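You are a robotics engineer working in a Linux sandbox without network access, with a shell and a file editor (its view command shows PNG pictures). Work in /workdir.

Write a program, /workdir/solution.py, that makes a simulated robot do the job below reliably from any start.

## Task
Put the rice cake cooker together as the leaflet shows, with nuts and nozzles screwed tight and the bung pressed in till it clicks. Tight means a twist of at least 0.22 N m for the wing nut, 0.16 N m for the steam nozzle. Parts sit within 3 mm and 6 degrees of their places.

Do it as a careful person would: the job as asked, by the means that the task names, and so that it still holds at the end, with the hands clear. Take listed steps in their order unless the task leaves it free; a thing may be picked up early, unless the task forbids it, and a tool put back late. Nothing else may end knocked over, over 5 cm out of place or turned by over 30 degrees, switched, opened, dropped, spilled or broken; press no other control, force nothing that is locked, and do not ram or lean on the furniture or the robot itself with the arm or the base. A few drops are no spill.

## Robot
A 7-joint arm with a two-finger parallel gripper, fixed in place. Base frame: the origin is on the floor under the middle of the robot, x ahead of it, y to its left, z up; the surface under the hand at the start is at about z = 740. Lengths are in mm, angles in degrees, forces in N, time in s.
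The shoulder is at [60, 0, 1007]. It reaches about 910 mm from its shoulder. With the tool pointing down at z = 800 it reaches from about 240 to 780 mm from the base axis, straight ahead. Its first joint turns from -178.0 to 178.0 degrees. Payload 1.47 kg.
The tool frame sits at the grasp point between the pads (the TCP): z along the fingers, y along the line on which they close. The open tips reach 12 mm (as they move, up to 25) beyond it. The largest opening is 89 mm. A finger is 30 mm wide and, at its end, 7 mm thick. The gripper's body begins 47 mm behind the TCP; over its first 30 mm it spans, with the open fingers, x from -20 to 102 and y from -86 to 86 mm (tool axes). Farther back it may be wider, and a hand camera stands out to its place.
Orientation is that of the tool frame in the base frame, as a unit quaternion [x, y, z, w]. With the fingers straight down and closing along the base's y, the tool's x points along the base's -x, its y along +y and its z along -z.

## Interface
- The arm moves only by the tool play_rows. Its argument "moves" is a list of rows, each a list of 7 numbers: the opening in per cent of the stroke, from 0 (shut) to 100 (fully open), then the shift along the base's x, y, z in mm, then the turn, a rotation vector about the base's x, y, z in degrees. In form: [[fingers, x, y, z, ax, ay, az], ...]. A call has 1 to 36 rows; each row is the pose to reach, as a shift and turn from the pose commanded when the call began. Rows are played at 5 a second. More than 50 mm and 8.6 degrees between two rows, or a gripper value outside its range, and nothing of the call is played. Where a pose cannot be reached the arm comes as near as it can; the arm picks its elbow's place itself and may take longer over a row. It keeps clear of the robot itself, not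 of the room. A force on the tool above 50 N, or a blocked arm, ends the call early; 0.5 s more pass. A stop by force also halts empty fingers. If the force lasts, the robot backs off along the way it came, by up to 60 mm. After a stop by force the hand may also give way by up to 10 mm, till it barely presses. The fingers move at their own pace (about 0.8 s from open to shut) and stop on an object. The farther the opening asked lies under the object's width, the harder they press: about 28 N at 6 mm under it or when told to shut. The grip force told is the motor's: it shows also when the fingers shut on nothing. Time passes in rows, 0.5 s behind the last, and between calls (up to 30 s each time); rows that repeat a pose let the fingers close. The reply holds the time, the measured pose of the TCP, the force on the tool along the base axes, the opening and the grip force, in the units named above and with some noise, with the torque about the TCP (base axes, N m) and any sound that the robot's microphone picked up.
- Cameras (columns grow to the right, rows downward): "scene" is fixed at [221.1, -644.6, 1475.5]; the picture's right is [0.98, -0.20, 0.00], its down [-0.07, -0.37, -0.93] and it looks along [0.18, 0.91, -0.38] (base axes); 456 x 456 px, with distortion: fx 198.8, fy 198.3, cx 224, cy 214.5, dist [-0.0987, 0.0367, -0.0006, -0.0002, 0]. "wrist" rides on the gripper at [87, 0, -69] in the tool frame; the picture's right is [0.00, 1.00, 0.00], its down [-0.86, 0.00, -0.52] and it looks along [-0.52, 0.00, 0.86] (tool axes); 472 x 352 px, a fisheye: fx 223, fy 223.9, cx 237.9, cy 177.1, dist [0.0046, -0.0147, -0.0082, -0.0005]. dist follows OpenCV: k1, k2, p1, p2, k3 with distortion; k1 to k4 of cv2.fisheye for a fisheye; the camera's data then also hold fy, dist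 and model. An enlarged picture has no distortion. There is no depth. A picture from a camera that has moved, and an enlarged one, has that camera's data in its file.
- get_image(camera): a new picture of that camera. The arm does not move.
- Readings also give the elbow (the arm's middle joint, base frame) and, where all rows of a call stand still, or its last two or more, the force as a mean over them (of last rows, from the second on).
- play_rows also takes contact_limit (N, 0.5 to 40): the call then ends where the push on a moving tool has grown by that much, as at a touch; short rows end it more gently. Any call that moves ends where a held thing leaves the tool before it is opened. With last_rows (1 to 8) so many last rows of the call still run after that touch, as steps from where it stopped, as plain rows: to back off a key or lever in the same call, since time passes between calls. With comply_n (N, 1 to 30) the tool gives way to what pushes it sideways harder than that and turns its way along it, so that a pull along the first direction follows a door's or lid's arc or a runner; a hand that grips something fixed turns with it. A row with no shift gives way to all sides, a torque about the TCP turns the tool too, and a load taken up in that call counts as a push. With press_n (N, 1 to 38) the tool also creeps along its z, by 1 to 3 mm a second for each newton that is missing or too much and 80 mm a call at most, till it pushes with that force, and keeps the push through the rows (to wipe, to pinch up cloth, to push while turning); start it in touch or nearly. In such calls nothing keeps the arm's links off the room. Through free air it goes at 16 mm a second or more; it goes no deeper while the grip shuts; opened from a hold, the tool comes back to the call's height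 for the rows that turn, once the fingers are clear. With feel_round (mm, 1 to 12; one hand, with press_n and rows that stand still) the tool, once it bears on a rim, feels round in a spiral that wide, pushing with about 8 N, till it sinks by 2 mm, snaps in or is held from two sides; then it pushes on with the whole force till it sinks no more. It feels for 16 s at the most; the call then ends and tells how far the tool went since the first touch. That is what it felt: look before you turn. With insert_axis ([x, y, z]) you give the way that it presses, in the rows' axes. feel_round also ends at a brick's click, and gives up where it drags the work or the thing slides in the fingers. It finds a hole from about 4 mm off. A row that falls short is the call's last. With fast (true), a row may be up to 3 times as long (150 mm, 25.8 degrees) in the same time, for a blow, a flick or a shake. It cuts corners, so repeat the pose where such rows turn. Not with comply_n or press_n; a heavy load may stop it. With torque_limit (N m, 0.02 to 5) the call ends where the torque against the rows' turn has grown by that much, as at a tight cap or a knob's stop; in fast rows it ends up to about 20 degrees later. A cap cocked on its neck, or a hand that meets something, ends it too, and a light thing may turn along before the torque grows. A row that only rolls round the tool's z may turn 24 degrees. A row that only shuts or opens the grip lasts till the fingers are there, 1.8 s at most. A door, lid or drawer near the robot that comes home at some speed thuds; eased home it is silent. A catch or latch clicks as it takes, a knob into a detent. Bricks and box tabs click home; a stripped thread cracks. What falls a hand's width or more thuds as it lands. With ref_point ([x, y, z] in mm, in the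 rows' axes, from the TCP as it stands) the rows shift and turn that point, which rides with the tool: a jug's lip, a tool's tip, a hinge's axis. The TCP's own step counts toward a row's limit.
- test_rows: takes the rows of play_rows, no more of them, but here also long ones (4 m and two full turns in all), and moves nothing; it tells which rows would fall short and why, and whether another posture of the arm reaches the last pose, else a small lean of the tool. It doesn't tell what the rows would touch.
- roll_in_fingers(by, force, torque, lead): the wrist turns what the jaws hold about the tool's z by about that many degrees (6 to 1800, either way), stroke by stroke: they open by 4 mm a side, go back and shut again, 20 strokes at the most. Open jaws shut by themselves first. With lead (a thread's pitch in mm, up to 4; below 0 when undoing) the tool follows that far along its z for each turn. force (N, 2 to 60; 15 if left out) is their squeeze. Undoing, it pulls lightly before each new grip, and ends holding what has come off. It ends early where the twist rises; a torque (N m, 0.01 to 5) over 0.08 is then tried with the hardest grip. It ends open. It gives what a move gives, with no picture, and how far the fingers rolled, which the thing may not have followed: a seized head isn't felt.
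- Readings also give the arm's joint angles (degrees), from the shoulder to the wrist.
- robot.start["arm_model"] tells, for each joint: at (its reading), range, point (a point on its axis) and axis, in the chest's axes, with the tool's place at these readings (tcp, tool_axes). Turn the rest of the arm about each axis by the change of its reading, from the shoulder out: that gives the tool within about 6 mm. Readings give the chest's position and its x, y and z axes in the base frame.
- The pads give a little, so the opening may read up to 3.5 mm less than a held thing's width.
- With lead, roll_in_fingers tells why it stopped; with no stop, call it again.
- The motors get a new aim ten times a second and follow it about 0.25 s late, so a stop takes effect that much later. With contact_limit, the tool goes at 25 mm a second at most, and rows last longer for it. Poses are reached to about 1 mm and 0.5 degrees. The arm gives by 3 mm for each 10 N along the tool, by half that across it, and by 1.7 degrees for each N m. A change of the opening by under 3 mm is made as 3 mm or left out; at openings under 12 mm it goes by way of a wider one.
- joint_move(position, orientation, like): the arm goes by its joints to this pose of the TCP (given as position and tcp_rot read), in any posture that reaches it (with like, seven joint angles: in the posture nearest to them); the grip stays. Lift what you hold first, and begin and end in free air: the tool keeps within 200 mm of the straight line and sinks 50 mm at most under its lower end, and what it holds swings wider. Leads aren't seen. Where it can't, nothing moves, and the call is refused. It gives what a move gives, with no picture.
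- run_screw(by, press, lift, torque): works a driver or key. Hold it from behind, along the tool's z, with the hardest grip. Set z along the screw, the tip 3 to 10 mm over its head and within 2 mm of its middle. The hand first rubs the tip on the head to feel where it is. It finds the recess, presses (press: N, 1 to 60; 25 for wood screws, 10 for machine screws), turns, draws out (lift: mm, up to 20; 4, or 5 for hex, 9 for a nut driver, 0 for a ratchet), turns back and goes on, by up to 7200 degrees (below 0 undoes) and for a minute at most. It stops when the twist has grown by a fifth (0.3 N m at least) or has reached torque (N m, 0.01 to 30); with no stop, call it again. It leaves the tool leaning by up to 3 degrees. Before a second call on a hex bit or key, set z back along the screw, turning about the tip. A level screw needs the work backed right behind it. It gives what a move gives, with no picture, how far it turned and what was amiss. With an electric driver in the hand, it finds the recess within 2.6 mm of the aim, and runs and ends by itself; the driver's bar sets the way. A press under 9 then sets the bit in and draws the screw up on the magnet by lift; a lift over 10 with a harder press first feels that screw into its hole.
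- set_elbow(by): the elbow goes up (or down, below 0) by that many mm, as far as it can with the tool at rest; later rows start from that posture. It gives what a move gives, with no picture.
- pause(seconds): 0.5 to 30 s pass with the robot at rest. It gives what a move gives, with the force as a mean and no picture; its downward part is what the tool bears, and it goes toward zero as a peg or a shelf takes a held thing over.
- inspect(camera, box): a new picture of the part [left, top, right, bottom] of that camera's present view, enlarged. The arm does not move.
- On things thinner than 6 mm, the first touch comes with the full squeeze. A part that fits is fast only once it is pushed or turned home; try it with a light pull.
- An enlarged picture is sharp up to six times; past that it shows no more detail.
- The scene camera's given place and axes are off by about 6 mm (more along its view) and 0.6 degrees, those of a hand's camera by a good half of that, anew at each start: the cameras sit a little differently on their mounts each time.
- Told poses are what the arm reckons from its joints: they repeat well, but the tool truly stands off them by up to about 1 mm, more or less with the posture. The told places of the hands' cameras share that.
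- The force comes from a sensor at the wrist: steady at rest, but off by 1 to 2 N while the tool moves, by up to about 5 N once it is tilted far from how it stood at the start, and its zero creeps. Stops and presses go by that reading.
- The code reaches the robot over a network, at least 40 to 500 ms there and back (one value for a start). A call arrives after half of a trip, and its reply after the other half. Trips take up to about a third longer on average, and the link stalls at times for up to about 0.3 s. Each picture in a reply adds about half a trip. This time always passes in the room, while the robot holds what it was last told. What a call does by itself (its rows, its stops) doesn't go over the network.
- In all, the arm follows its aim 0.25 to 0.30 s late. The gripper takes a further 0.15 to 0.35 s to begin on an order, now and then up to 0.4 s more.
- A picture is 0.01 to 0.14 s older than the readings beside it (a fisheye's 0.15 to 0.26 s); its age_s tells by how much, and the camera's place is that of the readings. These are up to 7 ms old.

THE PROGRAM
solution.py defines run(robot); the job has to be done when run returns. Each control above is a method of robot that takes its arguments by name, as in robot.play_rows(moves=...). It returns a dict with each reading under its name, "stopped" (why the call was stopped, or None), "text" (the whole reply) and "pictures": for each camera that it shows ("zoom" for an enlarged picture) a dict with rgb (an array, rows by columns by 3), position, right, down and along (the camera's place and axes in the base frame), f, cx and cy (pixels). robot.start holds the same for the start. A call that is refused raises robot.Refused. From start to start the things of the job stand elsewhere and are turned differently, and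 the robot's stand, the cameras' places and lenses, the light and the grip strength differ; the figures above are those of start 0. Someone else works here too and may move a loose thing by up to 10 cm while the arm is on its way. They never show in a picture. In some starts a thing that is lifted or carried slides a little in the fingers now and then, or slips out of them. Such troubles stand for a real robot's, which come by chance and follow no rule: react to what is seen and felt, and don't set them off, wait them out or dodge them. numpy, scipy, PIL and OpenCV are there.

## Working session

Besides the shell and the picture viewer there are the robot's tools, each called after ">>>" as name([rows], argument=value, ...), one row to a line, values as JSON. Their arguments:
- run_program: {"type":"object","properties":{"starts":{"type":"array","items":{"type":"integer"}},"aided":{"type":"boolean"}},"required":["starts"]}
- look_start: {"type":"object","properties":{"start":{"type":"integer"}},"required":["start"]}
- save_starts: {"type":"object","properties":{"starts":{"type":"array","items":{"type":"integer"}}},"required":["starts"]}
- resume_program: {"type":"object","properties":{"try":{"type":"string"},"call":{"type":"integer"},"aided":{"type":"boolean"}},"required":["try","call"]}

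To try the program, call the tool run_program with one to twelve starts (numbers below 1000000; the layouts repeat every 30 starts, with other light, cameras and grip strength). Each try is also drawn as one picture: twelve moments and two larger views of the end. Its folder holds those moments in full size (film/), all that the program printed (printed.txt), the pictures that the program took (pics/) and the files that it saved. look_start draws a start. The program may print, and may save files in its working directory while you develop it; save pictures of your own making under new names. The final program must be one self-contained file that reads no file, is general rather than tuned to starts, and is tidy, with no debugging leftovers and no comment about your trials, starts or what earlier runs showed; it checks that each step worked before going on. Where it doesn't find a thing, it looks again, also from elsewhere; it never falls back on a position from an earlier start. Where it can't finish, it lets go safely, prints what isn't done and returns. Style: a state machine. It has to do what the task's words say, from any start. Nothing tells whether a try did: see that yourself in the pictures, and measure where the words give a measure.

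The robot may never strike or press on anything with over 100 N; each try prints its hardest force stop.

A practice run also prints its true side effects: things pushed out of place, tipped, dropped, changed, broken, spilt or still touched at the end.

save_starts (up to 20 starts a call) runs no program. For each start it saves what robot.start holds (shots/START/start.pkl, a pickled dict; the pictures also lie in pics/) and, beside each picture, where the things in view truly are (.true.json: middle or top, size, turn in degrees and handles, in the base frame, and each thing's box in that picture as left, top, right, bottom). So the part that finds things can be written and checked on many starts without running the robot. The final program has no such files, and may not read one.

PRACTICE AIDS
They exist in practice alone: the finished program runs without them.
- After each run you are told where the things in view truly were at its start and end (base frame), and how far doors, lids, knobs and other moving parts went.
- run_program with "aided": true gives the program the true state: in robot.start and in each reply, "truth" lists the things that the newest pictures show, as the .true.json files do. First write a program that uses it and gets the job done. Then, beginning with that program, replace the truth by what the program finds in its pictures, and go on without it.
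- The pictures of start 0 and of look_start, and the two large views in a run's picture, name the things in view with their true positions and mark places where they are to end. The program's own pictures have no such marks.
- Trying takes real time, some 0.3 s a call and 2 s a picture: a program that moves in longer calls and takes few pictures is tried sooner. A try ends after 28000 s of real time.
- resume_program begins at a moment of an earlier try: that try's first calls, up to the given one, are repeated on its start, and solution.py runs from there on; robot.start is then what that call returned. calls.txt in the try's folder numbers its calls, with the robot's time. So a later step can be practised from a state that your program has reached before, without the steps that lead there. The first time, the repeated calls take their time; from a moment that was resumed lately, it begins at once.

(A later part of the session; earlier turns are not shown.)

```bash
cd /workdir; cat src/d_arm.py src/e_plan.py
```

```text
# ---------------------------------------------------------------- the arm

class Arm:
    """The robot's controls in terms of poses. It raises Trouble when a move is stopped or a held part is lost.

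    pose is the measured pose of the tool, aim the commanded one, from which the rows count.
    """

    def __init__(self, robot):
        self.robot, self.kinematics, self.lens = robot, Kinematics(robot.start), Lens(robot.start)
        self.asked, self.held_width, self.aim = STROKE, None, np.eye(4)
        self.read(robot.start)

    def read(self, reply):
        self.reply, self.opening, self.joints = reply, reply["gripper_width"], np.array(reply["joint angles"], float)
        self.pose = shift(reply["position"])
        self.pose[:3, :3] = Rotation.from_quat(reply["tcp_rot"]).as_matrix()
        self.force = np.array(reply.get("mean force") or reply["contact_force"], float)
        self.twist = reply["moment"][2]
        if reply.get("stopped") or not alike(self.pose, self.aim, 2.5, 1.5):
            self.aim = self.pose
        if self.held_width and self.opening < max(self.held_width - 8, self.held_width / 2):
            self.held_width = None
            raise Trouble("the part slipped out of the fingers")
        return reply.get("stopped")

    def row(self, offset=(0, 0, 0), rotation=(0, 0, 0), opening=None):
        opening = self.asked if opening is None else opening
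        return [float(value) for value in (min(100, 100 * opening / STROKE), *offset, *rotation)]

    def play(self, rows, **options):
        """Plays the rows and returns why they were stopped, if they were."""
        reply = self.robot.play_rows(moves=rows, **options)
        self.aim = shift(rows[-1][1:4]) @ turn_about(place_of(self.aim), rows[-1][4:]) @ self.aim
        return self.read(reply)

    def row_at(self, pose):
        return self.row(place_of(pose) - place_of(self.aim), rotation_between(self.aim, pose))

    def rows_to(self, goal, pace):
        offset, rotation = place_of(goal) - place_of(self.aim), rotation_between(self.aim, goal)
        count = min(36, int(max(np.linalg.norm(offset) / pace, np.linalg.norm(rotation) / 7.5)) + 1)
        return [self.row(offset * share, rotation * share) for share in np.arange(1, count + 1) / count]

    def move(self, goal, pace=25):
        """Goes through free air in a straight line."""
        stopped = self.play(self.rows_to(goal, pace))
        if stopped or not alike(self.pose, goal, 8, 4):
            raise Trouble(f"the arm was stopped: {stopped or 'it fell short'}")

    def feel(self, goal, force=4, pace=3):
        """Shifts slowly toward the goal and returns whether something was touched on the way."""
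        start, way = self.aim, unit(place_of(goal) - place_of(self.aim))
        touched = bool(self.play(self.rows_to(goal, pace), contact_limit=force))
        if touched:
            self.aim = shift(way * (way @ (place_of(self.pose) - place_of(start)))) @ start
        return touched

    def swing(self, joints):
        """Goes to these joint angles, by rows along the same way if the robot will not do it by itself."""
        goal = self.kinematics.forward(joints)[0]
        try:
            reply = self.robot.joint_move(position=place_of(goal).tolist(), like=joints.tolist(),
                                          orientation=Rotation.from_matrix(goal[:3, :3]).as_quat().tolist())
        except self.robot.Refused:
            for step in joint_steps(self.joints, joints, 15)[1:]:
                self.move(self.kinematics.forward(step)[0])
            return
        self.aim = goal
        stopped = self.read(reply)
        if stopped:
            raise Trouble(f"the arm was stopped: {stopped}")

    def open(self, opening):
        self.asked, self.held_width = min(opening, STROKE), None
        self.play([self.row()])

    def shut(self, width):
        """Grips, and raises Trouble unless the fingers stopped at about that width."""
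        self.asked = 0
        self.play([self.row()] * 2)
        if not max(width - 4, width / 2) < self.opening < width + 2.5:
            raise Trouble(f"the fingers closed to {self.opening:.0f} mm, not to {width:.0f} mm")
        self.held_width = self.opening

    def screw(self, centre, angle, pitch, **options):
        """Turns clockwise round the upright line through centre, and sinks with the thread."""
        angles = np.linspace(0, angle, int(np.ceil(angle / 20)) + 1)[1:]
        point = place_of(self.aim)
        return self.play([self.row(apply(turn_about(centre, Z, -step), point) - point - Z * pitch * step / 360, -Z * step)
                          for step in angles], **options)

    def wind_back(self):
        """Lets go of the wings, turns back by half a turn and grips again."""
        width, self.held_width = self.held_width, None
        back = [self.row(rotation=Z * angle, opening=46) for angle in (*np.linspace(0, 180, 9), 180)]
        self.play(back + [self.row(rotation=Z * 180)])
        if not width / 2 < self.opening < width + 2.5:
            raise Trouble("the fingers missed the wings")
        self.held_width = width

    def picture(self, points=None):
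        """An enlarged picture of these points, or of the whole view, taken at rest."""
        self.read(self.robot.pause(seconds=0.5))
        box = self.lens.box(self.pose, points)
        return Picture(self.robot.inspect(camera="wrist", box=box)["pictures"]["zoom"], self.lens, self.opening)


def joint_steps(start, end, step=6):
    return np.linspace(start, end, int(np.abs(end - start).max() / step) + 2)


# ---------------------------------------------------------------- what is where, and where the arm can go

class Seat:
    """Where a part belongs in the drum's frame, and the part once it is there."""

    def __init__(self, kind, x, y, z):
        self.kind, self.place, self.thing, self.done = kind, np.array([x, y, z], float), None, False


class Scene:
    """The loose parts, the drum with its seats in the leaflet's order, the leaflet and the table."""

    def __init__(self, kinematics):
        self.kinematics = kinematics
        self.loose, self.drum, self.leaflet, self.top = [], None, None, None
        self.seats = [Seat(PLATE, 0, 0, 5), Seat(RING, 0, 0, 100), Seat(LID, 0, 0, 108),
                      *(Seat(NUT, *at, 112) for at in STUDS), *(Seat(NOZZLE, *at, 131) for at in SPIGOTS),
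                      Seat(BUNG, *FILLER, 88), *(Seat(TUBE, *at, 145) for at in SPIGOTS)]

    @property
    def cooker(self):
        return [self.drum] * (self.drum is not None) + [seat.thing for seat in self.seats if seat.thing]

    def seat_pose(self, seat, spin=0.0):
        return self.drum.pose @ shift(seat.place) @ turn(Z, spin)

    def things(self, but=()):
        return [thing for thing in self.cooker + self.loose if thing not in but]

    def backdrop(self, but=()):
        """All that is not bare table in a picture, but for these things."""
        return self.things(but) + [Floor(self.top)] + [self.leaflet] * (self.leaflet is not None)

    def room(self, but=()):
        return Room(self, self.things(but))


class Room:
    """A fixed set of obstacles against which poses and ways of the arm are tried."""
    COLUMN = (*SHOULDER[:2], 75, 0, 1100)

    def __init__(self, scene, things):
        self.leaflet, self.kinematics = scene.leaflet, scene.kinematics
        self.posts = np.vstack([self.COLUMN, *(thing.posts() for thing in things)])

    def distances(self, points, first=0):
        low, high, posts = points.min(0) - 120, points.max(0) + 120, self.posts[first:]
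        posts = posts[(posts[:, 4] > low[2]) & ((posts[:, :2] + posts[:, 2:3] > low[:2]) &
                                                (posts[:, :2] - posts[:, 2:3] < high[:2])).all(1)]
        aside = np.hypot(points[:, :1] - posts[:, 0], points[:, 1:2] - posts[:, 1]) - posts[:, 2]
        gaps = np.maximum(aside, points[:, 2:] - posts[:, 4]).min(axis=1, initial=120)
        return gaps if self.leaflet is None else np.minimum(gaps, self.leaflet.distances(points) - 12)

    def gap(self, tool, opening, load=None):
        """The least distance from the hand, and from points that ride with it, to any obstacle."""
        hand = hand_points(opening)
        points = apply(tool, hand if load is None else np.vstack([hand, load]))
        return min(self.distances(points).min(), apply(tool, hand[hand[:, 2] < -40])[:, 2].min() - TABLE)

    def arm_gap(self, joints):
        tool, points, _ = self.kinematics.forward(joints)
        centres = np.vstack([np.linspace(points[3], points[5], 6), apply(tool, [Z * -170, Z * -205, Z * -240])])
        return min(self.distances(centres, first=1).min(), centres[:, 2].min() - TABLE) - 52

    def gap_along(self, poses, opening, load=None):
        """The least gap on straight lines through the poses; below 0 if one of them is out of reach."""
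        gap = min(self.gap(shift((place_of(b) - place_of(a)) * share) @ a, opening, load)
                  for a, b in zip(poses, poses[1:] + poses[-1:]) for share in (0, 0.5))
        for pose in (poses[0], poses[-1]) if gap > 0 else ():
            outward = heading(azimuth_of(place_of(pose)))
            joints = self.kinematics.solve(shift(outward * 4) @ pose)
            gap = -1 if joints is None else min(gap, self.arm_gap(joints))
        return gap

    def route(self, joints, goal, opening, load=None):
        """Joint angles to pass on a free way from these ones to the goal."""
        start, end = self.kinematics.forward(joints)[0], self.kinematics.solve(goal)
        if end is None:
            raise Trouble("a pose is out of reach")

        def gap(step):
            tool = self.kinematics.forward(step)[0]
            lowest = apply(tool, np.vstack([Z * 25] if load is None else [Z * 25, load]))[:, 2].min()
            return min(self.gap(tool, opening, load), self.arm_gap(step), lowest - TABLE)

        def raised(pose, height):
            outward = heading(azimuth_of(place_of(pose))) * np.sign(400 - flat(place_of(pose) - SHOULDER))
            options = (self.kinematics.solve(shift(Z * height + outward * aside) @ pose) for aside in range(0, 240, 20))
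            return list(itertools.islice((option for option in options if option is not None), 1 if height else 0))

        def legs(a, b):
            """Splits a swing that bulges far from the straight line."""
            ends = [place_of(self.kinematics.forward(step)[0]) for step in (a, (a + b) / 2, b)]
            bulge = ends[1] - (ends[0] + ends[2]) / 2
            straight = np.linalg.norm(bulge) < 150 and ends[1][2] > min(ends[0][2], ends[2][2]) - 25
            return [b] if straight else legs(a, (a + b) / 2) + legs((a + b) / 2, b)

        wanted, best = min(25, gap(joints) - 1, gap(end) - 1), (-np.inf, None)
        for first, last in ((0, 0), (70, 0), (0, 70), (70, 70), (150, 70), (70, 150), (150, 150), (240, 240)):
            stops = [joints, *raised(start, first), *raised(goal, last), end]
            least = min(gap(step) for a, b in zip(stops, stops[1:]) for step in joint_steps(a, b))
            best = max(best, (least, stops), key=lambda pair: pair[0])
            if least >= wanted:
                break
        if best[0] < min(wanted, 5):
            raise Trouble("there is no free way for the arm")
        return [stop for a, b in zip(best[1], best[1][1:]) for stop in legs(a, b)]


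# ---------------------------------------------------------------- grasps

# For an upright part: the width between the pads, the opening on the way in, the height of the fingers' ends.
GRIPS = {PLATE: (19.5, 44, 73), RING: (15.3, 30, 1.5), LID: (21.6, 40, 12), NUT: (3.9, 24, 12.5),
         NOZZLE: (26, 40, 3), BUNG: (25.5, 40, 15), TUBE: (30, 46, 80)}
# For a lying part: the width, the opening, and how far from its foot the fingers' lower corner and their middle go.
LYING_GRIPS = {NUT: (39.9, 51, 26, 15.7), NOZZLE: (26, 38, 26, 8), BUNG: (25.5, 38, 30, 19), TUBE: (30, 44, 104, 55)}
LEANS = (0, 12, -12, 24, -24, 36, 44)


class Grasp:
    """A way to hold a part: the tool's pose in the part's frame, the widths, and how the hand comes in."""

    def __init__(self, thing, tool, width, opening, cost=0.0):
        self.kind, self.on_part = thing.kind, inverse(thing.pose) @ tool
        self.width, self.opening, self.cost, self.slanted = width, opening, cost, False

    @property
    def load(self):
        return apply(inverse(self.on_part), self.kind.points)

    def way_in(self, tool):
        """The hover, a pose with the fingers just over the part, and the tool's pose itself."""
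        ends = apply(tool, hand_points(self.opening))[:, 2].min()
        near = shift(Z * (apply(tool, self.load)[:, 2].max() + 8 - ends)) @ tool
        return [near @ shift(Z * -55) if self.slanted else shift(Z * 55) @ near, near, tool]


def pinch(point, camera_side, lean, width, inset=None):
    """The tool's pose with its fingers' ends down to point. A lean over 0 raises the camera.

    The plumb line through point crosses the ends inset mm from their lower corner.
    """
    inset = 15 - 10 * min(1, abs(lean) / 20) if inset is None else inset
    pad = np.array([-np.sign(lean) * (15 - inset), 0, finger_reach(width)])
    return tool_pose(point + Z * inset * abs(np.sin(np.radians(lean))), camera_side, lean, camera_side) @ shift(-pad)


def upright_grasps(thing, leans):
    width, opening, height = GRIPS[thing.kind]
    outward = azimuth_of(thing.middle)
    sides = thing.yaw + np.array([0, 180]) if thing.kind is NUT else outward + np.arange(0, 360, 15)
    for side, lean in itertools.product(sides + 90 * (thing.kind is NUT), leans):
        for wall in (-90, 90) if thing.kind is RING else (0,):
            point = place_of(thing.pose) + Z * height + (heading(side + wall) * 77.5 if wall else 0)
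            cost = abs(lean) / 2 + (lean < 0) * 3 + abs(wrap(side - outward)) / 60
            if thing.kind is LID:
                cost += abs(wrap(side - thing.yaw, 180)) / 15
            yield Grasp(thing, pinch(point, side, lean, width), width, opening, cost)


def stand_up_grasps(thing):
    """The grasp from over the top end of a lying part, after which a lean of the tool stands it up."""
    width, opening, along, _ = LYING_GRIPS[thing.kind]
    side = bearing(thing.pose[:3, 2])
    point = (place_of(thing.pose) + heading(side) * along) * (1, 1, 0) + Z * (TABLE + 0.8)
    yield Grasp(thing, pinch(point, side, -18, width, 0), width, opening)


def shifting_grasps(thing):
    """Grasps that only serve to carry a part to another place on the table."""
    if thing.tilt < 45:
        yield from upright_grasps(thing, LEANS)
        return
    width, opening, _, along = LYING_GRIPS[thing.kind]
    holds = [(along, 0, width, opening)] + [(11.2, 90, 22.5, 34)] * (thing.kind is NUT)
    for (along, across, width, opening), side, lean in itertools.product(holds, (0, 180), LEANS):
        point = apply(thing.pose, Z * along) * (1, 1, 0) + Z * (TABLE + 0.8)
        tool = pinch(point, bearing(thing.pose[:3, 2]) + across + side, lean, width)
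        yield Grasp(thing, tool, width, opening, abs(lean) / 8 + across / 20)


def feasible(scene, thing, grasps):
    """Those of the grasps that can be made, the best first."""
    room, found = scene.room([thing]), []
    needed = min(3, room.distances(apply(thing.pose, thing.kind.points)).min() - 1)
    for grasp in sorted(grasps, key=lambda grasp: grasp.cost):
        if len(found) > 5 and grasp.cost - 8 > found[5].cost:
            break
        tool = thing.pose @ grasp.on_part
        for grasp.slanted in (True, False) if tool[2, 2] > -0.99 else (False,):
            way = grasp.way_in(tool)
            gap = room.gap_along(way, grasp.opening)
            if gap > 3 and min(room.distances(apply(pose, grasp.load)).min() for pose in way) > needed:
                grasp.cost -= min(gap, 24) / 3
                found.append(grasp)
                break
    return sorted(found, key=lambda grasp: grasp.cost)


# ---------------------------------------------------------------- plans

class Plan:
    """A part to take and where it goes: to its seat with a spin, or by a goal of the tool to a rest on the table."""

    def __init__(self, thing, grasp, spin=None, goal=None, rest=None):
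        self.thing, self.grasp, self.spin, self.goal, self.rest = thing, grasp, spin, goal, rest


# How high over its seat a part's foot is clear of what it goes on.
ENTRY = {PLATE: 114, RING: 19, LID: 11, NUT: 7, NOZZLE: 7, BUNG: 11, TUBE: 26}


def seat_way(scene, seat, grasp, spin):
    """The hover over a seat, a pose just short of entering, and the tool's pose with the part seated."""
    tool = scene.seat_pose(seat, spin) @ grasp.on_part
    hovers = [shift(Z * (ENTRY[seat.kind] + height)) @ tool for height in (45, 30, 18, 8)]
    reachable = [pose for pose in hovers if scene.kinematics.solve(shift(heading(azimuth_of(place_of(pose))) * 4) @ pose) is not None]
    return [(reachable + hovers)[0], shift(Z * (ENTRY[seat.kind] + 4)) @ tool, tool]


def seat_spin(scene, seat, thing, grasp):
    """How to turn the part on its seat so that the hand has room to work, or None."""
    room = scene.room([thing, *(other for other in scene.cooker if other.kind in (DRUM, PLATE, RING, LID))])
    outward = azimuth_of(place_of(scene.seat_pose(seat))) - scene.drum.yaw
    camera_side = bearing(grasp.on_part[:3, 0])
    if seat.kind is LID:
        sides = [camera_side, camera_side + 180]
    elif seat.kind is NUT:
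        sides = [outward + 90]
    else:
        sides = outward + np.arange(0, 360, 30) if seat.kind in (PLATE, RING) else [0, 180]
    for side in sorted(sides, key=lambda side: abs(wrap(side - outward))):
        way = seat_way(scene, seat, grasp, side - camera_side)
        if room.gap_along(way, grasp.opening) > 3 and min(room.distances(apply(pose, grasp.load)).min() for pose in way[:2]) > 0:
            return side - camera_side
    return None


def ready(scene, thing):
    """Whether the part could be taken for its next step from where it rests."""
    return bool(feasible(scene, thing, upright_grasps(thing, (0,)) if thing.tilt < 45 else stand_up_grasps(thing)))


def free_spots(scene, thing, room):
    """Places on bare table for the thing, the roomiest first."""
    border = cv2.distanceTransform(scene.top, cv2.DIST_L2, 5) * TABLE_GRID.cell
    spots = np.array([polar(azimuth, radius, TABLE) for azimuth in range(-150, 151, 4) for radius in range(380, 690, 30)])
    cells = np.round(TABLE_GRID.cells(spots)).astype(int).clip(0, np.array(TABLE_GRID.size) - 1)
    size = np.linalg.norm(thing.kind.points[:, :2], axis=1).max()
    spots = spots[border[cells[:, 1], cells[:, 0]] > size + 60]
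    gaps = np.array([room.distances(spot[None])[0] for spot in spots]) - size
    merit = np.minimum(gaps, 100) - np.linalg.norm(spots - thing.middle, axis=1) / 25
    return [spots[k] for k in np.argsort(-merit) if gaps[k] > (45 if size < 30 else 8)]


def set_down(scene, thing, grasp, stand_up=False, away_from=None):
    """A plan that sets the thing down on free table, ready for its next step, or None."""
    room, held = scene.room([thing]), thing.pose @ grasp.on_part
    middle, before = apply(inverse(grasp.on_part), thing.kind.middle), thing.pose
    for spot in free_spots(scene, thing, room):
        if flat(spot - thing.middle) < 60 or away_from is not None and flat(spot - away_from.middle) < 180:
            continue
        outward = azimuth_of(spot)
        if stand_up:
            lean = angle_between(grasp.on_part[:3, 2], -Z) if thing.kind is TUBE else 62
            tools = [tool_pose(spot, outward + side, lean, outward + side) for side in (0, 25, -25)]
        else:
            tools = [turn(Z, outward + side - bearing(held[:3, 0])) @ held for side in (0, 50, -50, 100, -100, 150, -150)]
        for tool in tools:
            tool = shift((spot - apply(tool, middle)) * (1, 1, 0) + Z * (TABLE - apply(tool, grasp.load)[:, 2].min())) @ tool
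            if room.gap_along([shift(Z * 80) @ tool, tool], grasp.opening + 4) < (6 if stand_up else 12):
                continue
            rest = tool @ inverse(grasp.on_part)
            thing.pose = rest = thing.kind.resting(spot, bearing(rest[:3, 1]) - 90) if stand_up else rest
            good = ready(scene, thing)
            thing.pose = before
            if good:
                return Plan(thing, grasp, goal=tool, rest=rest)
    return None


def transfers(scene, things, away_from=None):
    """Plans that stand one of the things up, and then plans that shift one."""
    for stand_up, thing in itertools.product((True, False), things):
        if thing.tilt > 45 or not stand_up:
            for grasp in feasible(scene, thing, stand_up_grasps(thing) if stand_up else shifting_grasps(thing))[:3]:
                plan = set_down(scene, thing, grasp, stand_up, away_from)
                if plan:
                    yield plan


def plans(scene, seat):
    """All ways on toward filling the seat, the most direct first; the last ones clear neighbours away."""
    things = [thing for thing in scene.loose if thing.kind is seat.kind]
    leans = (0,) if seat.kind in (NUT, NOZZLE, BUNG) else LEANS if seat.kind is LID else LEANS[:5]
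    for lean, thing in itertools.product(leans, things):
        for grasp in feasible(scene, thing, upright_grasps(thing, [lean]))[:4] if thing.tilt < 45 else ():
            spin = seat_spin(scene, seat, thing, grasp)
            if spin is not None:
                yield Plan(thing, grasp, spin)
    yield from transfers(scene, things)
    pairs = [(thing, other) for thing in things for other in scene.loose
             if other is not thing and other.kind.radius < 60 and flat(other.middle - thing.middle) < 170]

    def merit(pair):
        scene.loose.remove(pair[1])
        freed = bool(feasible(scene, pair[0], shifting_grasps(pair[0])))
        scene.loose.append(pair[1])
        return not freed, flat(pair[1].middle - pair[0].middle)

    for thing, other in sorted(pairs, key=merit):
        yield from transfers(scene, [other], thing)


def pull_needed(scene):
    """The shift of the cooker that brings all its seats within reach of the upright tool."""
    farthest = max(flat(place_of(scene.seat_pose(seat)) - SHOULDER) for seat in scene.seats)
    return heading(azimuth_of(scene.drum.middle)) * (700 - farthest) * (farthest > 702)


def view_pose(scene, target, side, lean=0, distance=230):
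    """A pose from which the camera looks at the target from that side of the outward way, or None."""
    room, outward = scene.room(), azimuth_of(target)
    for farther, more in sorted(itertools.product((0, 40, 80, 120), (0, 10, 20, 30, -10)), key=lambda pair: pair[0] + 3 * abs(pair[1])):
        pose = tool_pose(target, outward + side, lean + more, outward) @ shift(-CAMERA_PLACE - (distance + farther) * CAMERA_AXIS)
        if room.gap_along([pose], 40) > 30:
            return pose
    return None
```

```bash
cd /workdir; cat src/f_job.py
```

```text
# ---------------------------------------------------------------- the job

# The heights over its seat between which a part's foot first meets what it goes on.
TOUCH = {PLATE: (-7, 7), RING: (-3, 6), LID: (-4, 4), NUT: (4, 10), NOZZLE: (2, 9), BUNG: (6, 14), TUBE: (-6, 6)}
NUT_TWIST, NOZZLE_TWIST = 0.33, 0.25
NUT_PITCH, NOZZLE_PITCH = 1.25, 1.5
MOST_TROUBLES = 8


class Job:
    """The state machine. Each state is a method that returns the next one, or None at the end."""

    def __init__(self, robot):
        self.arm = Arm(robot)
        self.scene = Scene(self.arm.kinematics)
        self.seat = self.plan = self.held = None
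        self.calibrated, self.surveys, self.troubles, self.replans = False, 0, 0, 0

    def run(self, state):
        while state:
            try:
                state = state()
            except (Trouble, self.arm.robot.Refused) as trouble:
                print(f"Trouble in {state.__name__}: {trouble}")
                self.troubles += 1
                state = self.recover if self.troubles <= MOST_TROUBLES else self.give_up

    # ---- helpers

    def travel(self, goal):
        """Goes round all obstacles to the goal."""
        load = self.plan.grasp.load if self.held else None
        for joints in self.scene.room([self.held]).route(self.arm.joints, goal, round(self.arm.opening), load):
            self.arm.swing(joints)

    def rise(self, height):
        """Lifts the hand straight up, as far as the reach allows."""
        outward = heading(azimuth_of(place_of(self.arm.aim)))
        for share in (1, 0.6, 0.35, 0.2):
            goal = shift(Z * height * share) @ self.arm.aim
            if self.arm.kinematics.solve(shift(outward * 2) @ goal, self.arm.joints) is not None:
                return self.arm.move(goal)

    def view_cooker(self, views):
        drum, pictures = self.scene.drum, []
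        target = apply(drum.pose, Z * 105)
        for view in views:
            pose = view_pose(self.scene, target, *view)
            if pose is not None:
                self.travel(pose)
                pictures.append(self.arm.picture(circle(target, 135, 16)))
        if not pictures:
            raise Trouble("there is no view of the cooker")
        return pictures

    def fit_cooker(self, pictures, reaches=(6, 4, 2.5, 1.5, 1)):
        others = self.scene.loose
        share, _ = fit_edges(pictures, self.scene.cooker, others, ON_TABLE, reaches, self.scene.drum.pose.copy(),
                             calibrate=not self.calibrated)
        return share > 0.42

    def refind(self, thing):
        """Looks at a loose part from close by, corrects its pose and returns whether that changed much."""
        kind, others = thing.kind, self.scene.backdrop([thing])
        picture = self.arm.picture(np.vstack([circle(thing.middle + Z * z, kind.radius + 22, 12) for z in (-10, 10)]))
        seen = Thing(kind, thing.pose)
        if kind.radius < 60:
            score, seen = match_silhouette([picture], kind, thing.middle, 16, others)
            if score < 0.4:
                raise Trouble(f"the {kind.name} is not where it was")
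            if seen.tilt < 45:
                seen.pose = seen.pose @ turn(Z, thing.yaw - seen.yaw + (wrap(seen.yaw - thing.yaw, 180) if kind.period else 0))
        reaches = (3, 2, 1.2, 1) if kind.radius < 60 else (9, 6, 4, 2.5, 1.5, 1)
        spreads = ON_TABLE if kind.period or seen.tilt > 45 else (*ON_TABLE[:5], 0)
        share, _ = fit_edges([picture], [seen], self.scene.things([thing]), spreads, reaches)
        if share < 0.2:
            raise Trouble(f"the {kind.name} is not where it was")
        moved = not alike(seen.pose @ shift(kind.middle), thing.pose @ shift(kind.middle), 7, 12)
        thing.pose = seen.pose
        return moved

    def look_in_hand(self):
        """Corrects the grasp for what the part has slid in the fingers."""
        kind, grasp = self.held.kind, self.plan.grasp
        held = Thing(kind, self.arm.pose @ inverse(grasp.on_part))
        picture = self.arm.picture(apply(held.pose, kind.points) if kind.radius > 50 else circle(held.middle, 45, 12))
        held.pose = picture.tool @ inverse(grasp.on_part)
        share, seen = fit_held(picture, held)
        if kind.radius > 60 and share > 0.4:
            grasp.on_part = inverse(seen.pose) @ picture.tool

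    def held_place(self):
        return place_of(self.arm.aim @ inverse(self.plan.grasp.on_part))

    def foot_height(self):
        """How far the held part's foot is over its seat."""
        return (self.arm.pose @ inverse(self.plan.grasp.on_part))[2, 3] - self.scene.seat_pose(self.seat)[2, 3]

    def mount(self):
        """Notes that the held part is now on the cooker."""
        self.seat.thing, self.held = self.held, None
        self.scene.loose.remove(self.seat.thing)
        self.note_spin()

    def note_spin(self):
        spin = Thing(self.seat.kind, self.arm.pose @ inverse(self.plan.grasp.on_part)).yaw - self.scene.drum.yaw
        self.seat.thing.pose = self.scene.seat_pose(self.seat, self.plan.spin if self.seat.kind is LID else spin)

    def let_go(self):
        self.arm.open(self.plan.grasp.opening)
        self.rise(60)

    def put_down(self, goal):
        """Sets the held part on the table at that pose of the tool and lifts the open hand."""
        self.travel(shift(Z * 80) @ goal)
        self.arm.move(shift(Z * 22) @ goal)
        if not self.arm.feel(shift(Z * -12) @ goal, force=3):
            raise Trouble("the table was not felt")
        self.arm.open(self.plan.grasp.opening + 4)
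        self.held.pose, self.held = self.plan.rest, None
        self.rise(80)

    # ---- states: finding things

    def survey(self):
        """Looks over the whole table, from other places each time, and finds everything afresh."""
        scene, pictures = self.scene, []
        radius = (480, 530, 440)[self.surveys % 3]
        azimuths = np.linspace(-WIDEST_AZIMUTH, WIDEST_AZIMUTH, 7 + self.surveys % 2)
        first = np.argmin(np.abs(azimuths - azimuth_of(place_of(self.arm.pose))))
        self.surveys += 1
        self.arm.open(STROKE)
        for sweep in (azimuths[first:], azimuths[:first][::-1]):
            for azimuth in sweep:
                self.travel(tool_pose(polar(azimuth, radius, 1126), azimuth, 31, azimuth))
                pictures.append(self.arm.picture())
                if pictures[-1].tones["wood"].mean() < 0.2:
                    break
        scene.top = table_top(pictures)
        scene.leaflet = find_leaflet(pictures) or scene.leaflet
        self.find_cooker(pictures)
        scene.top = table_top(pictures)
        scene.leaflet = find_leaflet(pictures) or scene.leaflet
        counts = {kind: sum(seat.kind is kind and not seat.thing for seat in scene.seats) for kind in SEARCH_ORDER}
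        scene.loose = find_loose(pictures, counts, scene.cooker + [scene.leaflet] * (scene.leaflet is not None), scene.top)
        return self.choose

    def find_cooker(self, pictures):
        """Finds the cooker by its topmost disc, then fits it in close views, at first with the camera's mount."""
        scene = self.scene
        discs = [thing for thing in scene.cooker if thing.kind in (RING, LID)]
        kind, foot = (discs[-1].kind, discs[-1].pose[2, 3]) if discs else (DRUM, TABLE)
        score, point = find_disc(pictures, kind, foot, [], scene.top)
        if not self.calibrated:
            if score < 0.5:
                raise Trouble("the drum is not in view")
            scene.drum = Thing(DRUM, DRUM.resting(point))
        elif score > 0.6 and flat(point - scene.drum.middle) > 10:
            move = shift(point - place_of(scene.drum.pose))
            for thing in scene.cooker:
                thing.pose = move @ thing.pose
        self.arm.open(20)
        close = self.view_cooker([(0, 31), (80, 0), (-80, 0), (150, 0, 300)])
        for reaches in ((14, 9, 6), (6, 4, 2.5, 1.5, 1)):
            match_yaw(close, scene.cooker)
            good = self.fit_cooker(close + best_views(pictures, scene.drum.middle + Z * 40, [], 3), reaches)
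        if not good:
            if not self.calibrated:
                self.arm.lens.mount = np.zeros(6)
            raise Trouble("the cooker's edges are not where they should be")
        self.calibrated = True

    def check(self):
        """Looks at the cooker as it now stands."""
        self.arm.open(20)
        pictures = self.view_cooker([(60, 0), (-60, 0)])
        if not self.fit_cooker(pictures):
            raise Trouble("the cooker's edges are not where they should be")
        return self.choose

    def choose(self):
        """Takes the first seat that isn't done, and the next move toward it."""
        scene = self.scene
        open_seats = [seat for seat in scene.seats if not seat.done]
        if not open_seats:
            return self.finish
        self.seat = min((seat for seat in open_seats if seat.kind is open_seats[0].kind), key=lambda seat: seat.thing is not None)
        if self.seat.thing:
            return self.regrip
        pull = pull_needed(scene)
        if self.seat.kind is NUT and pull.any():
            in_the_way = [thing for thing in scene.loose if flat(thing.middle - scene.drum.middle - pull) < 165]
            self.plan = next(transfers(scene, in_the_way, scene.drum), None)
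            return self.pick if self.plan else self.pull
        if not any(thing.kind is self.seat.kind for thing in scene.loose):
            raise Trouble(f"no {self.seat.kind.name} was found")
        options = list(itertools.islice(plans(scene, self.seat), 1 + self.troubles // 2))
        if not options:
            raise Trouble(f"there is no way to take the {self.seat.kind.name}")
        self.plan = options[-1]
        return self.pick

    # ---- states: moving parts

    def pick(self):
        thing, grasp = self.plan.thing, self.plan.grasp
        self.arm.open(grasp.opening)
        self.travel(grasp.way_in(thing.pose @ grasp.on_part)[0])
        if self.refind(thing):
            self.replans += 1
            if self.replans > 3:
                raise Trouble(f"the {thing.kind.name} looks different from each side")
            return self.choose
        self.arm.move(grasp.way_in(thing.pose @ grasp.on_part)[1])
        if self.refind(thing):
            self.rise(55)
            self.replans += 1
            return self.choose
        hover, near, tool = grasp.way_in(thing.pose @ grasp.on_part)
        self.take(near, tool, grasp)
        self.held, self.replans = thing, 0
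        self.arm.move(near, pace=15)
        self.arm.move(hover)
        return self.transfer if self.plan.goal is not None else self.carry

    def take(self, near, tool, grasp):
        self.arm.move(near)
        if self.arm.feel(tool, pace=4):
            if self.arm.pose[2, 3] > tool[2, 3] + 3:
                raise Trouble("the fingers met something on the way down")
            self.arm.move(shift(Z * 0.7) @ self.arm.aim)
        self.arm.shut(grasp.width)

    def transfer(self):
        self.put_down(self.plan.goal)
        return self.choose

    def carry(self):
        """Brings the part over its seat, and looks where the cooker is if the part leaves it in view."""
        scene = self.scene
        self.travel(seat_way(scene, self.seat, self.plan.grasp, self.plan.spin)[0])
        if self.held.kind.radius < 60:
            picture = self.arm.picture(circle(apply(scene.drum.pose, Z * 110), 125, 16))
            if not self.fit_cooker([picture], (4, 2.5, 1.5, 1)):
                raise Trouble("the cooker is not where it was")
        return self.insert

    def insert(self):
        """Lowers the part until it is felt, and tries round about if that is at the wrong height."""
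        kind = self.seat.kind
        low, high = TOUCH[kind]
        step = 1 if kind is LID else 2.5
        for offset in [0 * Z, 0 * Z, *circle(0 * Z, step, 5), *circle(0 * Z, 2 * step, 7)]:
            self.look_in_hand()
            _, near, tool = seat_way(self.scene, self.seat, self.plan.grasp, self.plan.spin)
            self.arm.move(shift(offset) @ near)
            touched = self.arm.feel(shift(offset + Z * low) @ tool, force=3, pace=2)
            if touched and self.foot_height() < high:
                return {NUT: self.start_thread, NOZZLE: self.start_thread, BUNG: self.press}.get(kind, self.release)
            self.arm.move(shift(offset + Z * 3) @ near)
        raise Trouble(f"the {kind.name} does not go onto its seat")

    def release(self):
        self.mount()
        self.let_go()
        return self.seated

    def seated(self):
        self.seat.done, self.troubles = True, 0
        return self.check

    def pull(self):
        """Draws the cooker nearer by the middle of its lid."""
        scene = self.scene
        lid = next(thing for thing in scene.cooker if thing.kind is LID)
        grasp = min(upright_grasps(lid, [0]), key=lambda grasp: grasp.cost)
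        self.plan, pull = Plan(lid, grasp), pull_needed(scene)
        hover, near, tool = grasp.way_in(lid.pose @ grasp.on_part)
        self.arm.open(grasp.opening)
        self.travel(hover)
        self.take(near, tool, grasp)
        start = place_of(self.arm.pose)
        self.arm.feel(shift(pull) @ self.arm.aim, force=20)
        move = shift((place_of(self.arm.pose) - start) * (1, 1, 0))
        for thing in scene.cooker:
            thing.pose = move @ thing.pose
        self.let_go()
        return self.check

    # ---- states: fastening

    def start_thread(self):
        """Gives the first half turn, and tries by a light pull whether the thread has taken."""
        self.arm.screw(self.held_place(), 180, NUT_PITCH if self.seat.kind is NUT else NOZZLE_PITCH, torque_limit=0.1)
        turned_on = self.arm.aim
        if not self.arm.feel(shift(Z * 3) @ turned_on, force=2.5, pace=0.4):
            raise Trouble(f"the {self.seat.kind.name}'s thread did not take")
        self.arm.move(turned_on)
        self.mount()
        return self.run_nut if self.seat.kind is NUT else self.roll_nozzle

    def regrip(self):
        """Takes hold of a part that is on the cooker but not yet fast."""
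        thing = self.seat.thing
        outward = azimuth_of(thing.middle)
        grasp = min(upright_grasps(thing, [0]), key=lambda grasp: abs(wrap(
            bearing((thing.pose @ grasp.on_part)[:3, 0]) - (outward + 60 if thing.kind is NUT else self.scene.drum.yaw),
            360 if thing.kind is NUT else 180)) + grasp.cost)
        self.plan = Plan(thing, grasp)
        tool = thing.pose @ grasp.on_part
        self.arm.open(grasp.opening)
        self.travel(shift(Z * 20) @ tool)
        self.take(shift(Z * 20) @ tool, tool, grasp)
        return {NUT: self.run_nut, NOZZLE: self.roll_nozzle, BUNG: self.press}[thing.kind]

    def run_nut(self):
        """Runs the nut down by half turns. The first nut stays slack, so that it cannot lever the lid up."""
        nuts = [seat for seat in self.scene.seats if seat.kind is NUT]
        alone = not all(seat.thing for seat in nuts)
        for _ in range(9 if alone else 16):
            if self.arm.joints[6] > -20:
                self.arm.wind_back()
            if self.arm.screw(place_of(self.arm.aim), 180, NUT_PITCH, torque_limit=0.1):
                break
        else:
            if not alone:
                raise Trouble("the wing nut turns and turns")
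        if not alone:
            return self.tighten_nut
        self.note_spin()
        self.let_go()
        return self.check

    def tighten_nut(self):
        twists = []
        while len(twists) < 120:
            if self.arm.joints[6] > 160:
                self.arm.wind_back()
            self.arm.screw(place_of(self.arm.aim), 3, NUT_PITCH)
            twists.append(self.arm.twist)
            if twists[-1] > NUT_TWIST or len(twists) > 3 and min(twists[-4:]) > 0.26:
                break
        else:
            raise Trouble("the wing nut does not get tight")
        self.note_spin()
        self.let_go()
        return self.seated

    def roll_nozzle(self):
        arm = self.arm
        arm.held_width = None
        for _ in range(3):
            stopped = arm.read(arm.robot.roll_in_fingers(by=1440, force=60, torque=NOZZLE_TWIST, lead=NOZZLE_PITCH))
            if stopped and "torque asked" in stopped:
                break
        else:
            raise Trouble("the steam nozzle does not get tight")
        self.let_go()
        return self.seated

    def press(self):
        """Presses the bung in, harder and harder, until it clicks."""
        arm = self.arm
        for force in (8, 14, 18, 21, 24, 27, 30):
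            arm.play([arm.row()] * 8, press_n=force, comply_n=2)
            if arm.reply.get("heard"):
                break
        heard = arm.reply.get("heard")
        arm.play([arm.row()] * 8, press_n=2)
        if self.held:
            self.mount()
        self.let_go()
        if not heard:
            raise Trouble("the bung did not click")
        return self.seated

    # ---- states: ending and mending

    def recover(self):
        """Puts down what is held, clears the hand and looks again."""
        self.replans = 0
        if self.held and self.arm.held_width:
            self.rise(50)
            plan = set_down(self.scene, self.held, self.plan.grasp)
            if plan:
                self.plan = plan
                self.put_down(plan.goal)
                return self.survey
        self.held = None
        self.arm.open(max(self.arm.opening + 12, self.arm.asked))
        self.rise(70)
        return self.survey

    def give_up(self):
        try:
            self.recover()
        except (Trouble, self.arm.robot.Refused) as trouble:
            print(f"The hand could not be cleared: {trouble}")
        print("Not done:", ", ".join(seat.kind.name for seat in self.scene.seats if not seat.done))

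    def finish(self):
        print("The cooker is together.")


def run(robot):
    job = Job(robot)
    job.run(job.survey)
```

```bash
cd /workdir; cat dev/spy.py dev/build.sh tmp/lg.sh tmp/ld.py tmp/mm.py; nproc; free -g
```

```text
# ================= dev harness
import pickle, time, traceback, os, builtins
LOG=[]; OUT=open('log.txt','w')
def say(*a): print(*a,file=OUT,flush=True)
def r1(v,n=1): return np.round(np.asarray(v,float),n).tolist()
NAMES={'cooker drum':DRUM,'splash plate':PLATE,'sealing ring':RING,'cooker lid':LID,'bamboo tube':TUBE,'wing nut':NUT,'steam nozzle':NOZZLE,'filler bung':BUNG}
KINDS={k.name:k for k in NAMES.values()}
class Spy:
    def __init__(s,robot): s.r=robot; s.start=robot.start; s.Refused=robot.Refused; s.n=0; s.truth=[]; s.t=0
    def __getattr__(s,name):
        def call(**kw):
            s.n+=1
            try: r=getattr(s.r,name)(**kw)
            except s.r.Refused as e:
                say(f'  #{s.n} {name} REFUSED {e} {kw if name=="joint_move" else ""}'); s.n-=1; raise
            k={a:b for a,b in r.items() if a!='pictures'}
            k['pictures']={c:{**p,'rgb':cv2.imencode('.png',p['rgb'])[1]} for c,p in r.get('pictures',{}).items()}
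            LOG.append((name,kw,k))
            if r.get('truth'): s.truth=r['truth']
            if 'position' in r and (name!='pause'):
                s.t=r['time']; o={a:b for a,b in kw.items() if a not in('moves','position','orientation','like')}
                extra={a:b for a,b in r.items() if not a.startswith('stopped') and a not in('text','time','position','tcp_rot','gripper_width','grip_force','contact_force','mean force','moment','joint angles','truth','pictures','elbow','chest position','chest axes','stopped','arm_model',"joints allow a turn about the tool's z of")}
                say(f"  #{s.n} t{r['time']} {name[:4]} {len(kw.get('moves',[])) or ''} {r1(kw['moves'][-1]) if 'moves' in kw else ''} {o or ''} p{r['position']} w{r['gripper_width']} F{r.get('mean force') or r['contact_force']} M{r['moment'][2]} q{[round(x) for x in r['joint angles']]} {(r['stopped'] or '').split(';')[0]} {extra or ''}")
            return r
        return call
def terr(t):
    c=t.middle if t.kind is not DRUM else apply(t.pose,[-3.2,0,60])
    U=[u for u in SPY.truth if NAMES.get(u['name']) is t.kind]
    if not U: return 'no truth'
    u=min(U,key=lambda u:np.linalg.norm(c-u['centre']))
    return f"err{r1(c-u['centre'])} yaw{round(wrap(t.yaw-u['yaw']+(90 if t.kind is NUT else 0),t.kind.period),1) if t.kind.period else ''} tilt {t.tilt:.0f}/{u['tilt']}"
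_fit=fit_edges; QUIET=[]; _fh=fit_held
def fit_held(picture,thing):
    QUIET.append(1); r=_fh(picture,thing); QUIET.pop(); g=picture.tool@shift(Z*18); m=inverse(g)@r[1].pose@inverse(thing.pose)@g
    say(f"    HELD #{SPY.n} {thing.kind.name} share {r[0]:.2f} slid {r1(m[:3,3])} {r1(rotation_between(np.eye(4),m))} before {terr(thing)} after {terr(r[1])}")
    return r
def fit_edges(pictures,things,others,spreads,*a,**k):
    if QUIET: return _fit(pictures,things,others,spreads,*a,**k)
    before=things[0].pose; m=things[0].middle; b=terr(things[0]); r=_fit(pictures,things,others,spreads,*a,**k)
    say(f"    FIT #{SPY.n} {things[0].kind.name}x{len(things)} {len(pictures)}pic spr{spreads[2]} share {r[0]:.2f} hits {r[1]} moved {r1(things[0].middle-m)} {r1(rotation_between(before,things[0].pose))} before {b} after {terr(things[0])}"+(f' mount {r1(pictures[0].lens.mount,2)}' if k.get('calibrate') else ''))
    return r
_ms=match_silhouette
def match_silhouette(pictures,kind,point,reach,others):
    r=_ms(pictures,kind,point,reach,others)
    say(f"    SIL #{SPY.n} {kind.name} {r[0]:.2f} at {r1(r[1].middle,0)} {terr(r[1]) if reach==16 else ''}")
    return r
def dump(job):
    sc=job.scene; T=lambda t:None if t is None else (t.kind.name,t.pose)
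    p=job.plan; every=sc.things()
    return dict(aim=job.arm.aim,mount=job.arm.lens.mount,asked=job.arm.asked,held_width=job.arm.held_width,top=sc.top,leaflet=None if sc.leaflet is None else sc.leaflet.pose,
        drum=T(sc.drum),loose=[T(t) for t in sc.loose],seats=[(T(s.thing),{a:b for a,b in vars(s).items() if a not in('kind','thing','place')}) for s in sc.seats],
        seat=None if job.seat is None else sc.seats.index(job.seat),held=job.held is not None,
        plan=None if p is None or p.thing not in every else (every.index(p.thing),{**vars(p.grasp),'kind':p.grasp.kind.name},p.spin,p.goal,p.rest),
        simple={a:b for a,b in vars(job).items() if isinstance(b,(int,float,bool))})
def restore(job,d):
    sc=job.scene; T=lambda t:None if t is None else Thing(KINDS[t[0]],t[1])
    job.arm.lens.mount=d['mount']; job.arm.asked=d['asked']; job.arm.held_width=d['held_width']; sc.top=d['top']; sc.leaflet=None if d['leaflet'] is None else Leaflet(d['leaflet'])
    sc.drum=T(d['drum']); sc.loose=[T(t) for t in d['loose']]
    for s,(t,v) in zip(sc.seats,d['seats']): s.thing=T(t); vars(s).update(v)
    job.seat=None if d['seat'] is None else sc.seats[d['seat']]
    if d['plan']:
        i,g,spin,goal,rest=d['plan']; G=Grasp.__new__(Grasp); vars(G).update(g); G.kind=KINDS[g['kind']]
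        job.plan=Plan(sc.things()[i],G,spin,goal,rest)
    job.held=job.plan.thing if d['held'] else None
    vars(job).update(d['simple'])
STATES={}
class Stop(BaseException): pass
def watch(name):
    f=getattr(Job,name)
    @functools.wraps(f)
    def g(self):
        if DEPTH: return f(self)
        STATES[SPY.n]=(name,pickle.dumps(dump(self)))
        p=self.plan
        say(f"== #{SPY.n} t{SPY.t} {name} seat {self.seat and self.seat.kind.name} "+(f"{p.thing.kind.name} tilt {p.thing.tilt:.0f} at {r1(p.thing.middle,0)} r{flat(p.thing.middle-SHOULDER):.0f} lean {angle_between((p.thing.pose@p.grasp.on_part)[:3,2],-Z):.0f} "+('seat' if p.goal is None else f'to {r1(p.rest[:3,3],0)}') if name=='pick' else ''))
        if STOP(self,name): raise Stop()
        DEPTH.append(1)
        try: return f(self)
        except Trouble as e: say('!! TROUBLE',name,e); raise
        finally: DEPTH.pop()
    setattr(Job,name,g)
DEPTH=[]
for _n in STATE_NAMES: watch(_n)
def run(robot):
    global SPY
    SPY=Spy(robot); first=robot.start; state='survey'
    try:
        if RESUME:
            old=pickle.load(open(f'/workdir/runs/{RESUME[0]}/log.pkl','rb')); first=old['start']; SPY.start=first
            job=Job(SPY); state,d=old['states'][RESUME[1]]; d0=pickle.loads(d); restore(job,d0); SPY.n=RESUME[1]
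            job.arm.aim=d0['aim']; job.arm.read(robot.start if 'position' in robot.start else [r for _,_,r in old['log'][:RESUME[1]-old['n0']] if 'position' in r][-1])
            state=RESUME[2] if len(RESUME)>2 else state
        else: job=Job(SPY)
        job.run(getattr(job,state))
    except Stop: pass
    except Exception: say(traceback.format_exc()); print(traceback.format_exc()[-600:])
    pickle.dump(dict(log=LOG,states=STATES,start=first,n0=RESUME[1] if RESUME else 0),open('log.pkl','wb'))
#!/bin/bash
# build.sh final | build.sh 'STOP expr' 'RESUME expr'
cd /workdir
cat src/a_geom.py src/b_parts.py src/c_vision.py src/d_arm.py src/e_plan.py src/f_job.py > solution.py
[ "$1" = final ] && exit
names=$(python3 - <<'P'
import re
s=open('/workdir/src/f_job.py').read().split('# ---- states',1)[1]
print(re.findall(r'    def (\w+)\(self\):',s))
P
)
printf '\nSTATE_NAMES=%s\nSTOP=lambda job,name: %s\nRESUME=%s\n' "$names" "${1:-False}" "${2:-None}" >> solution.py
cat dev/spy.py >> solution.py
[ -n "$3" ] && cat "$3" >> solution.py
python3 -m py_compile solution.py
#!/bin/bash
# lg.sh run from to : compact log
awk -v a=$2 -v b=$3 '{ if (match($0,/#[0-9]+/)) n=substr($0,RSTART+1,RLENGTH-1)+0; if (n>=a && n<=b) print }' /workdir/runs/$1/log.txt | sed -E 's/ q\[[^]]*\]//; s/stopped in row ([0-9]+): the force on the tool changed by as much as was asked/TOUCH r\1/; s/\.0([],])/\1/g; s/-0([],])/0\1/g; s/, /,/g; s/.contact_limit.: /cl/; s/ +/ /g' | cut -c1-${4:-230}
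import pickle,glob,cv2,numpy as np
def load(s):
    f=[x for r in('028','029','030') for x in glob.glob(f'/workdir/runs/{r}_start{s}/log.pkl')][0]
    d=pickle.load(open(f,'rb'));T={}
    for l in d['log']:
        l['pic']['rgb']=cv2.imdecode(l['pic']['rgb'],1)
        for t in l['reply'].get('truth',[]): T[(t['name'],tuple(np.round(np.array(t['centre'])/1000,1)),t['yaw']//20)]=t
    TT=[]
    for l in d['log']:
        for t in l['reply'].get('truth',[]):
            if not any(u['name']==t['name'] and np.linalg.norm(np.subtract(u['centre'],t['centre']))<12 for u in TT): TT.append(t)
    d['truth']=TT
    return d
def grid(ims,cols):
    ims=list(ims);h=max(i.shape[0] for i in ims);w=max(i.shape[1] for i in ims)
    ims=[cv2.copyMakeBorder(i,0,h-i.shape[0],0,w-i.shape[1],cv2.BORDER_CONSTANT) for i in ims]
    while len(ims)%cols: ims.append(np.zeros_like(ims[0]))
    return np.vstack([np.hstack(ims[r:r+cols]) for r in range(0,len(ims),cols)])
import sys,cv2,numpy as np
# usage: mm.py out cols scale files...
out,cols,sc=sys.argv[1],int(sys.argv[2]),float(sys.argv[3])
ims=[]
for f in sys.argv[4:]:
    im=cv2.imread(f)
    im=cv2.resize(im,None,fx=sc,fy=sc,interpolation=cv2.INTER_CUBIC if sc>1 else cv2.INTER_AREA)
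    cv2.putText(im,'/'.join(f.split('/')[-3:]).replace('pics/','').replace('.png','')[-30:],(3,14),0,0.45,(0,255,255),1)
    ims.append(im)
H=max(i.shape[0] for i in ims);W=max(i.shape[1] for i in ims)
ims=[np.pad(i,((0,H-i.shape[0]),(0,W-i.shape[1]),(0,0))) for i in ims]
while len(ims)%cols: ims.append(np.zeros_like(ims[0]))
cv2.imwrite(out,np.vstack([np.hstack(ims[r:r+cols]) for r in range(0,len(ims),cols)]))
2
               total        used        free      shared  buff/cache   available
Mem:               3           0           3           0           0           3
Swap:              0           0           0
```

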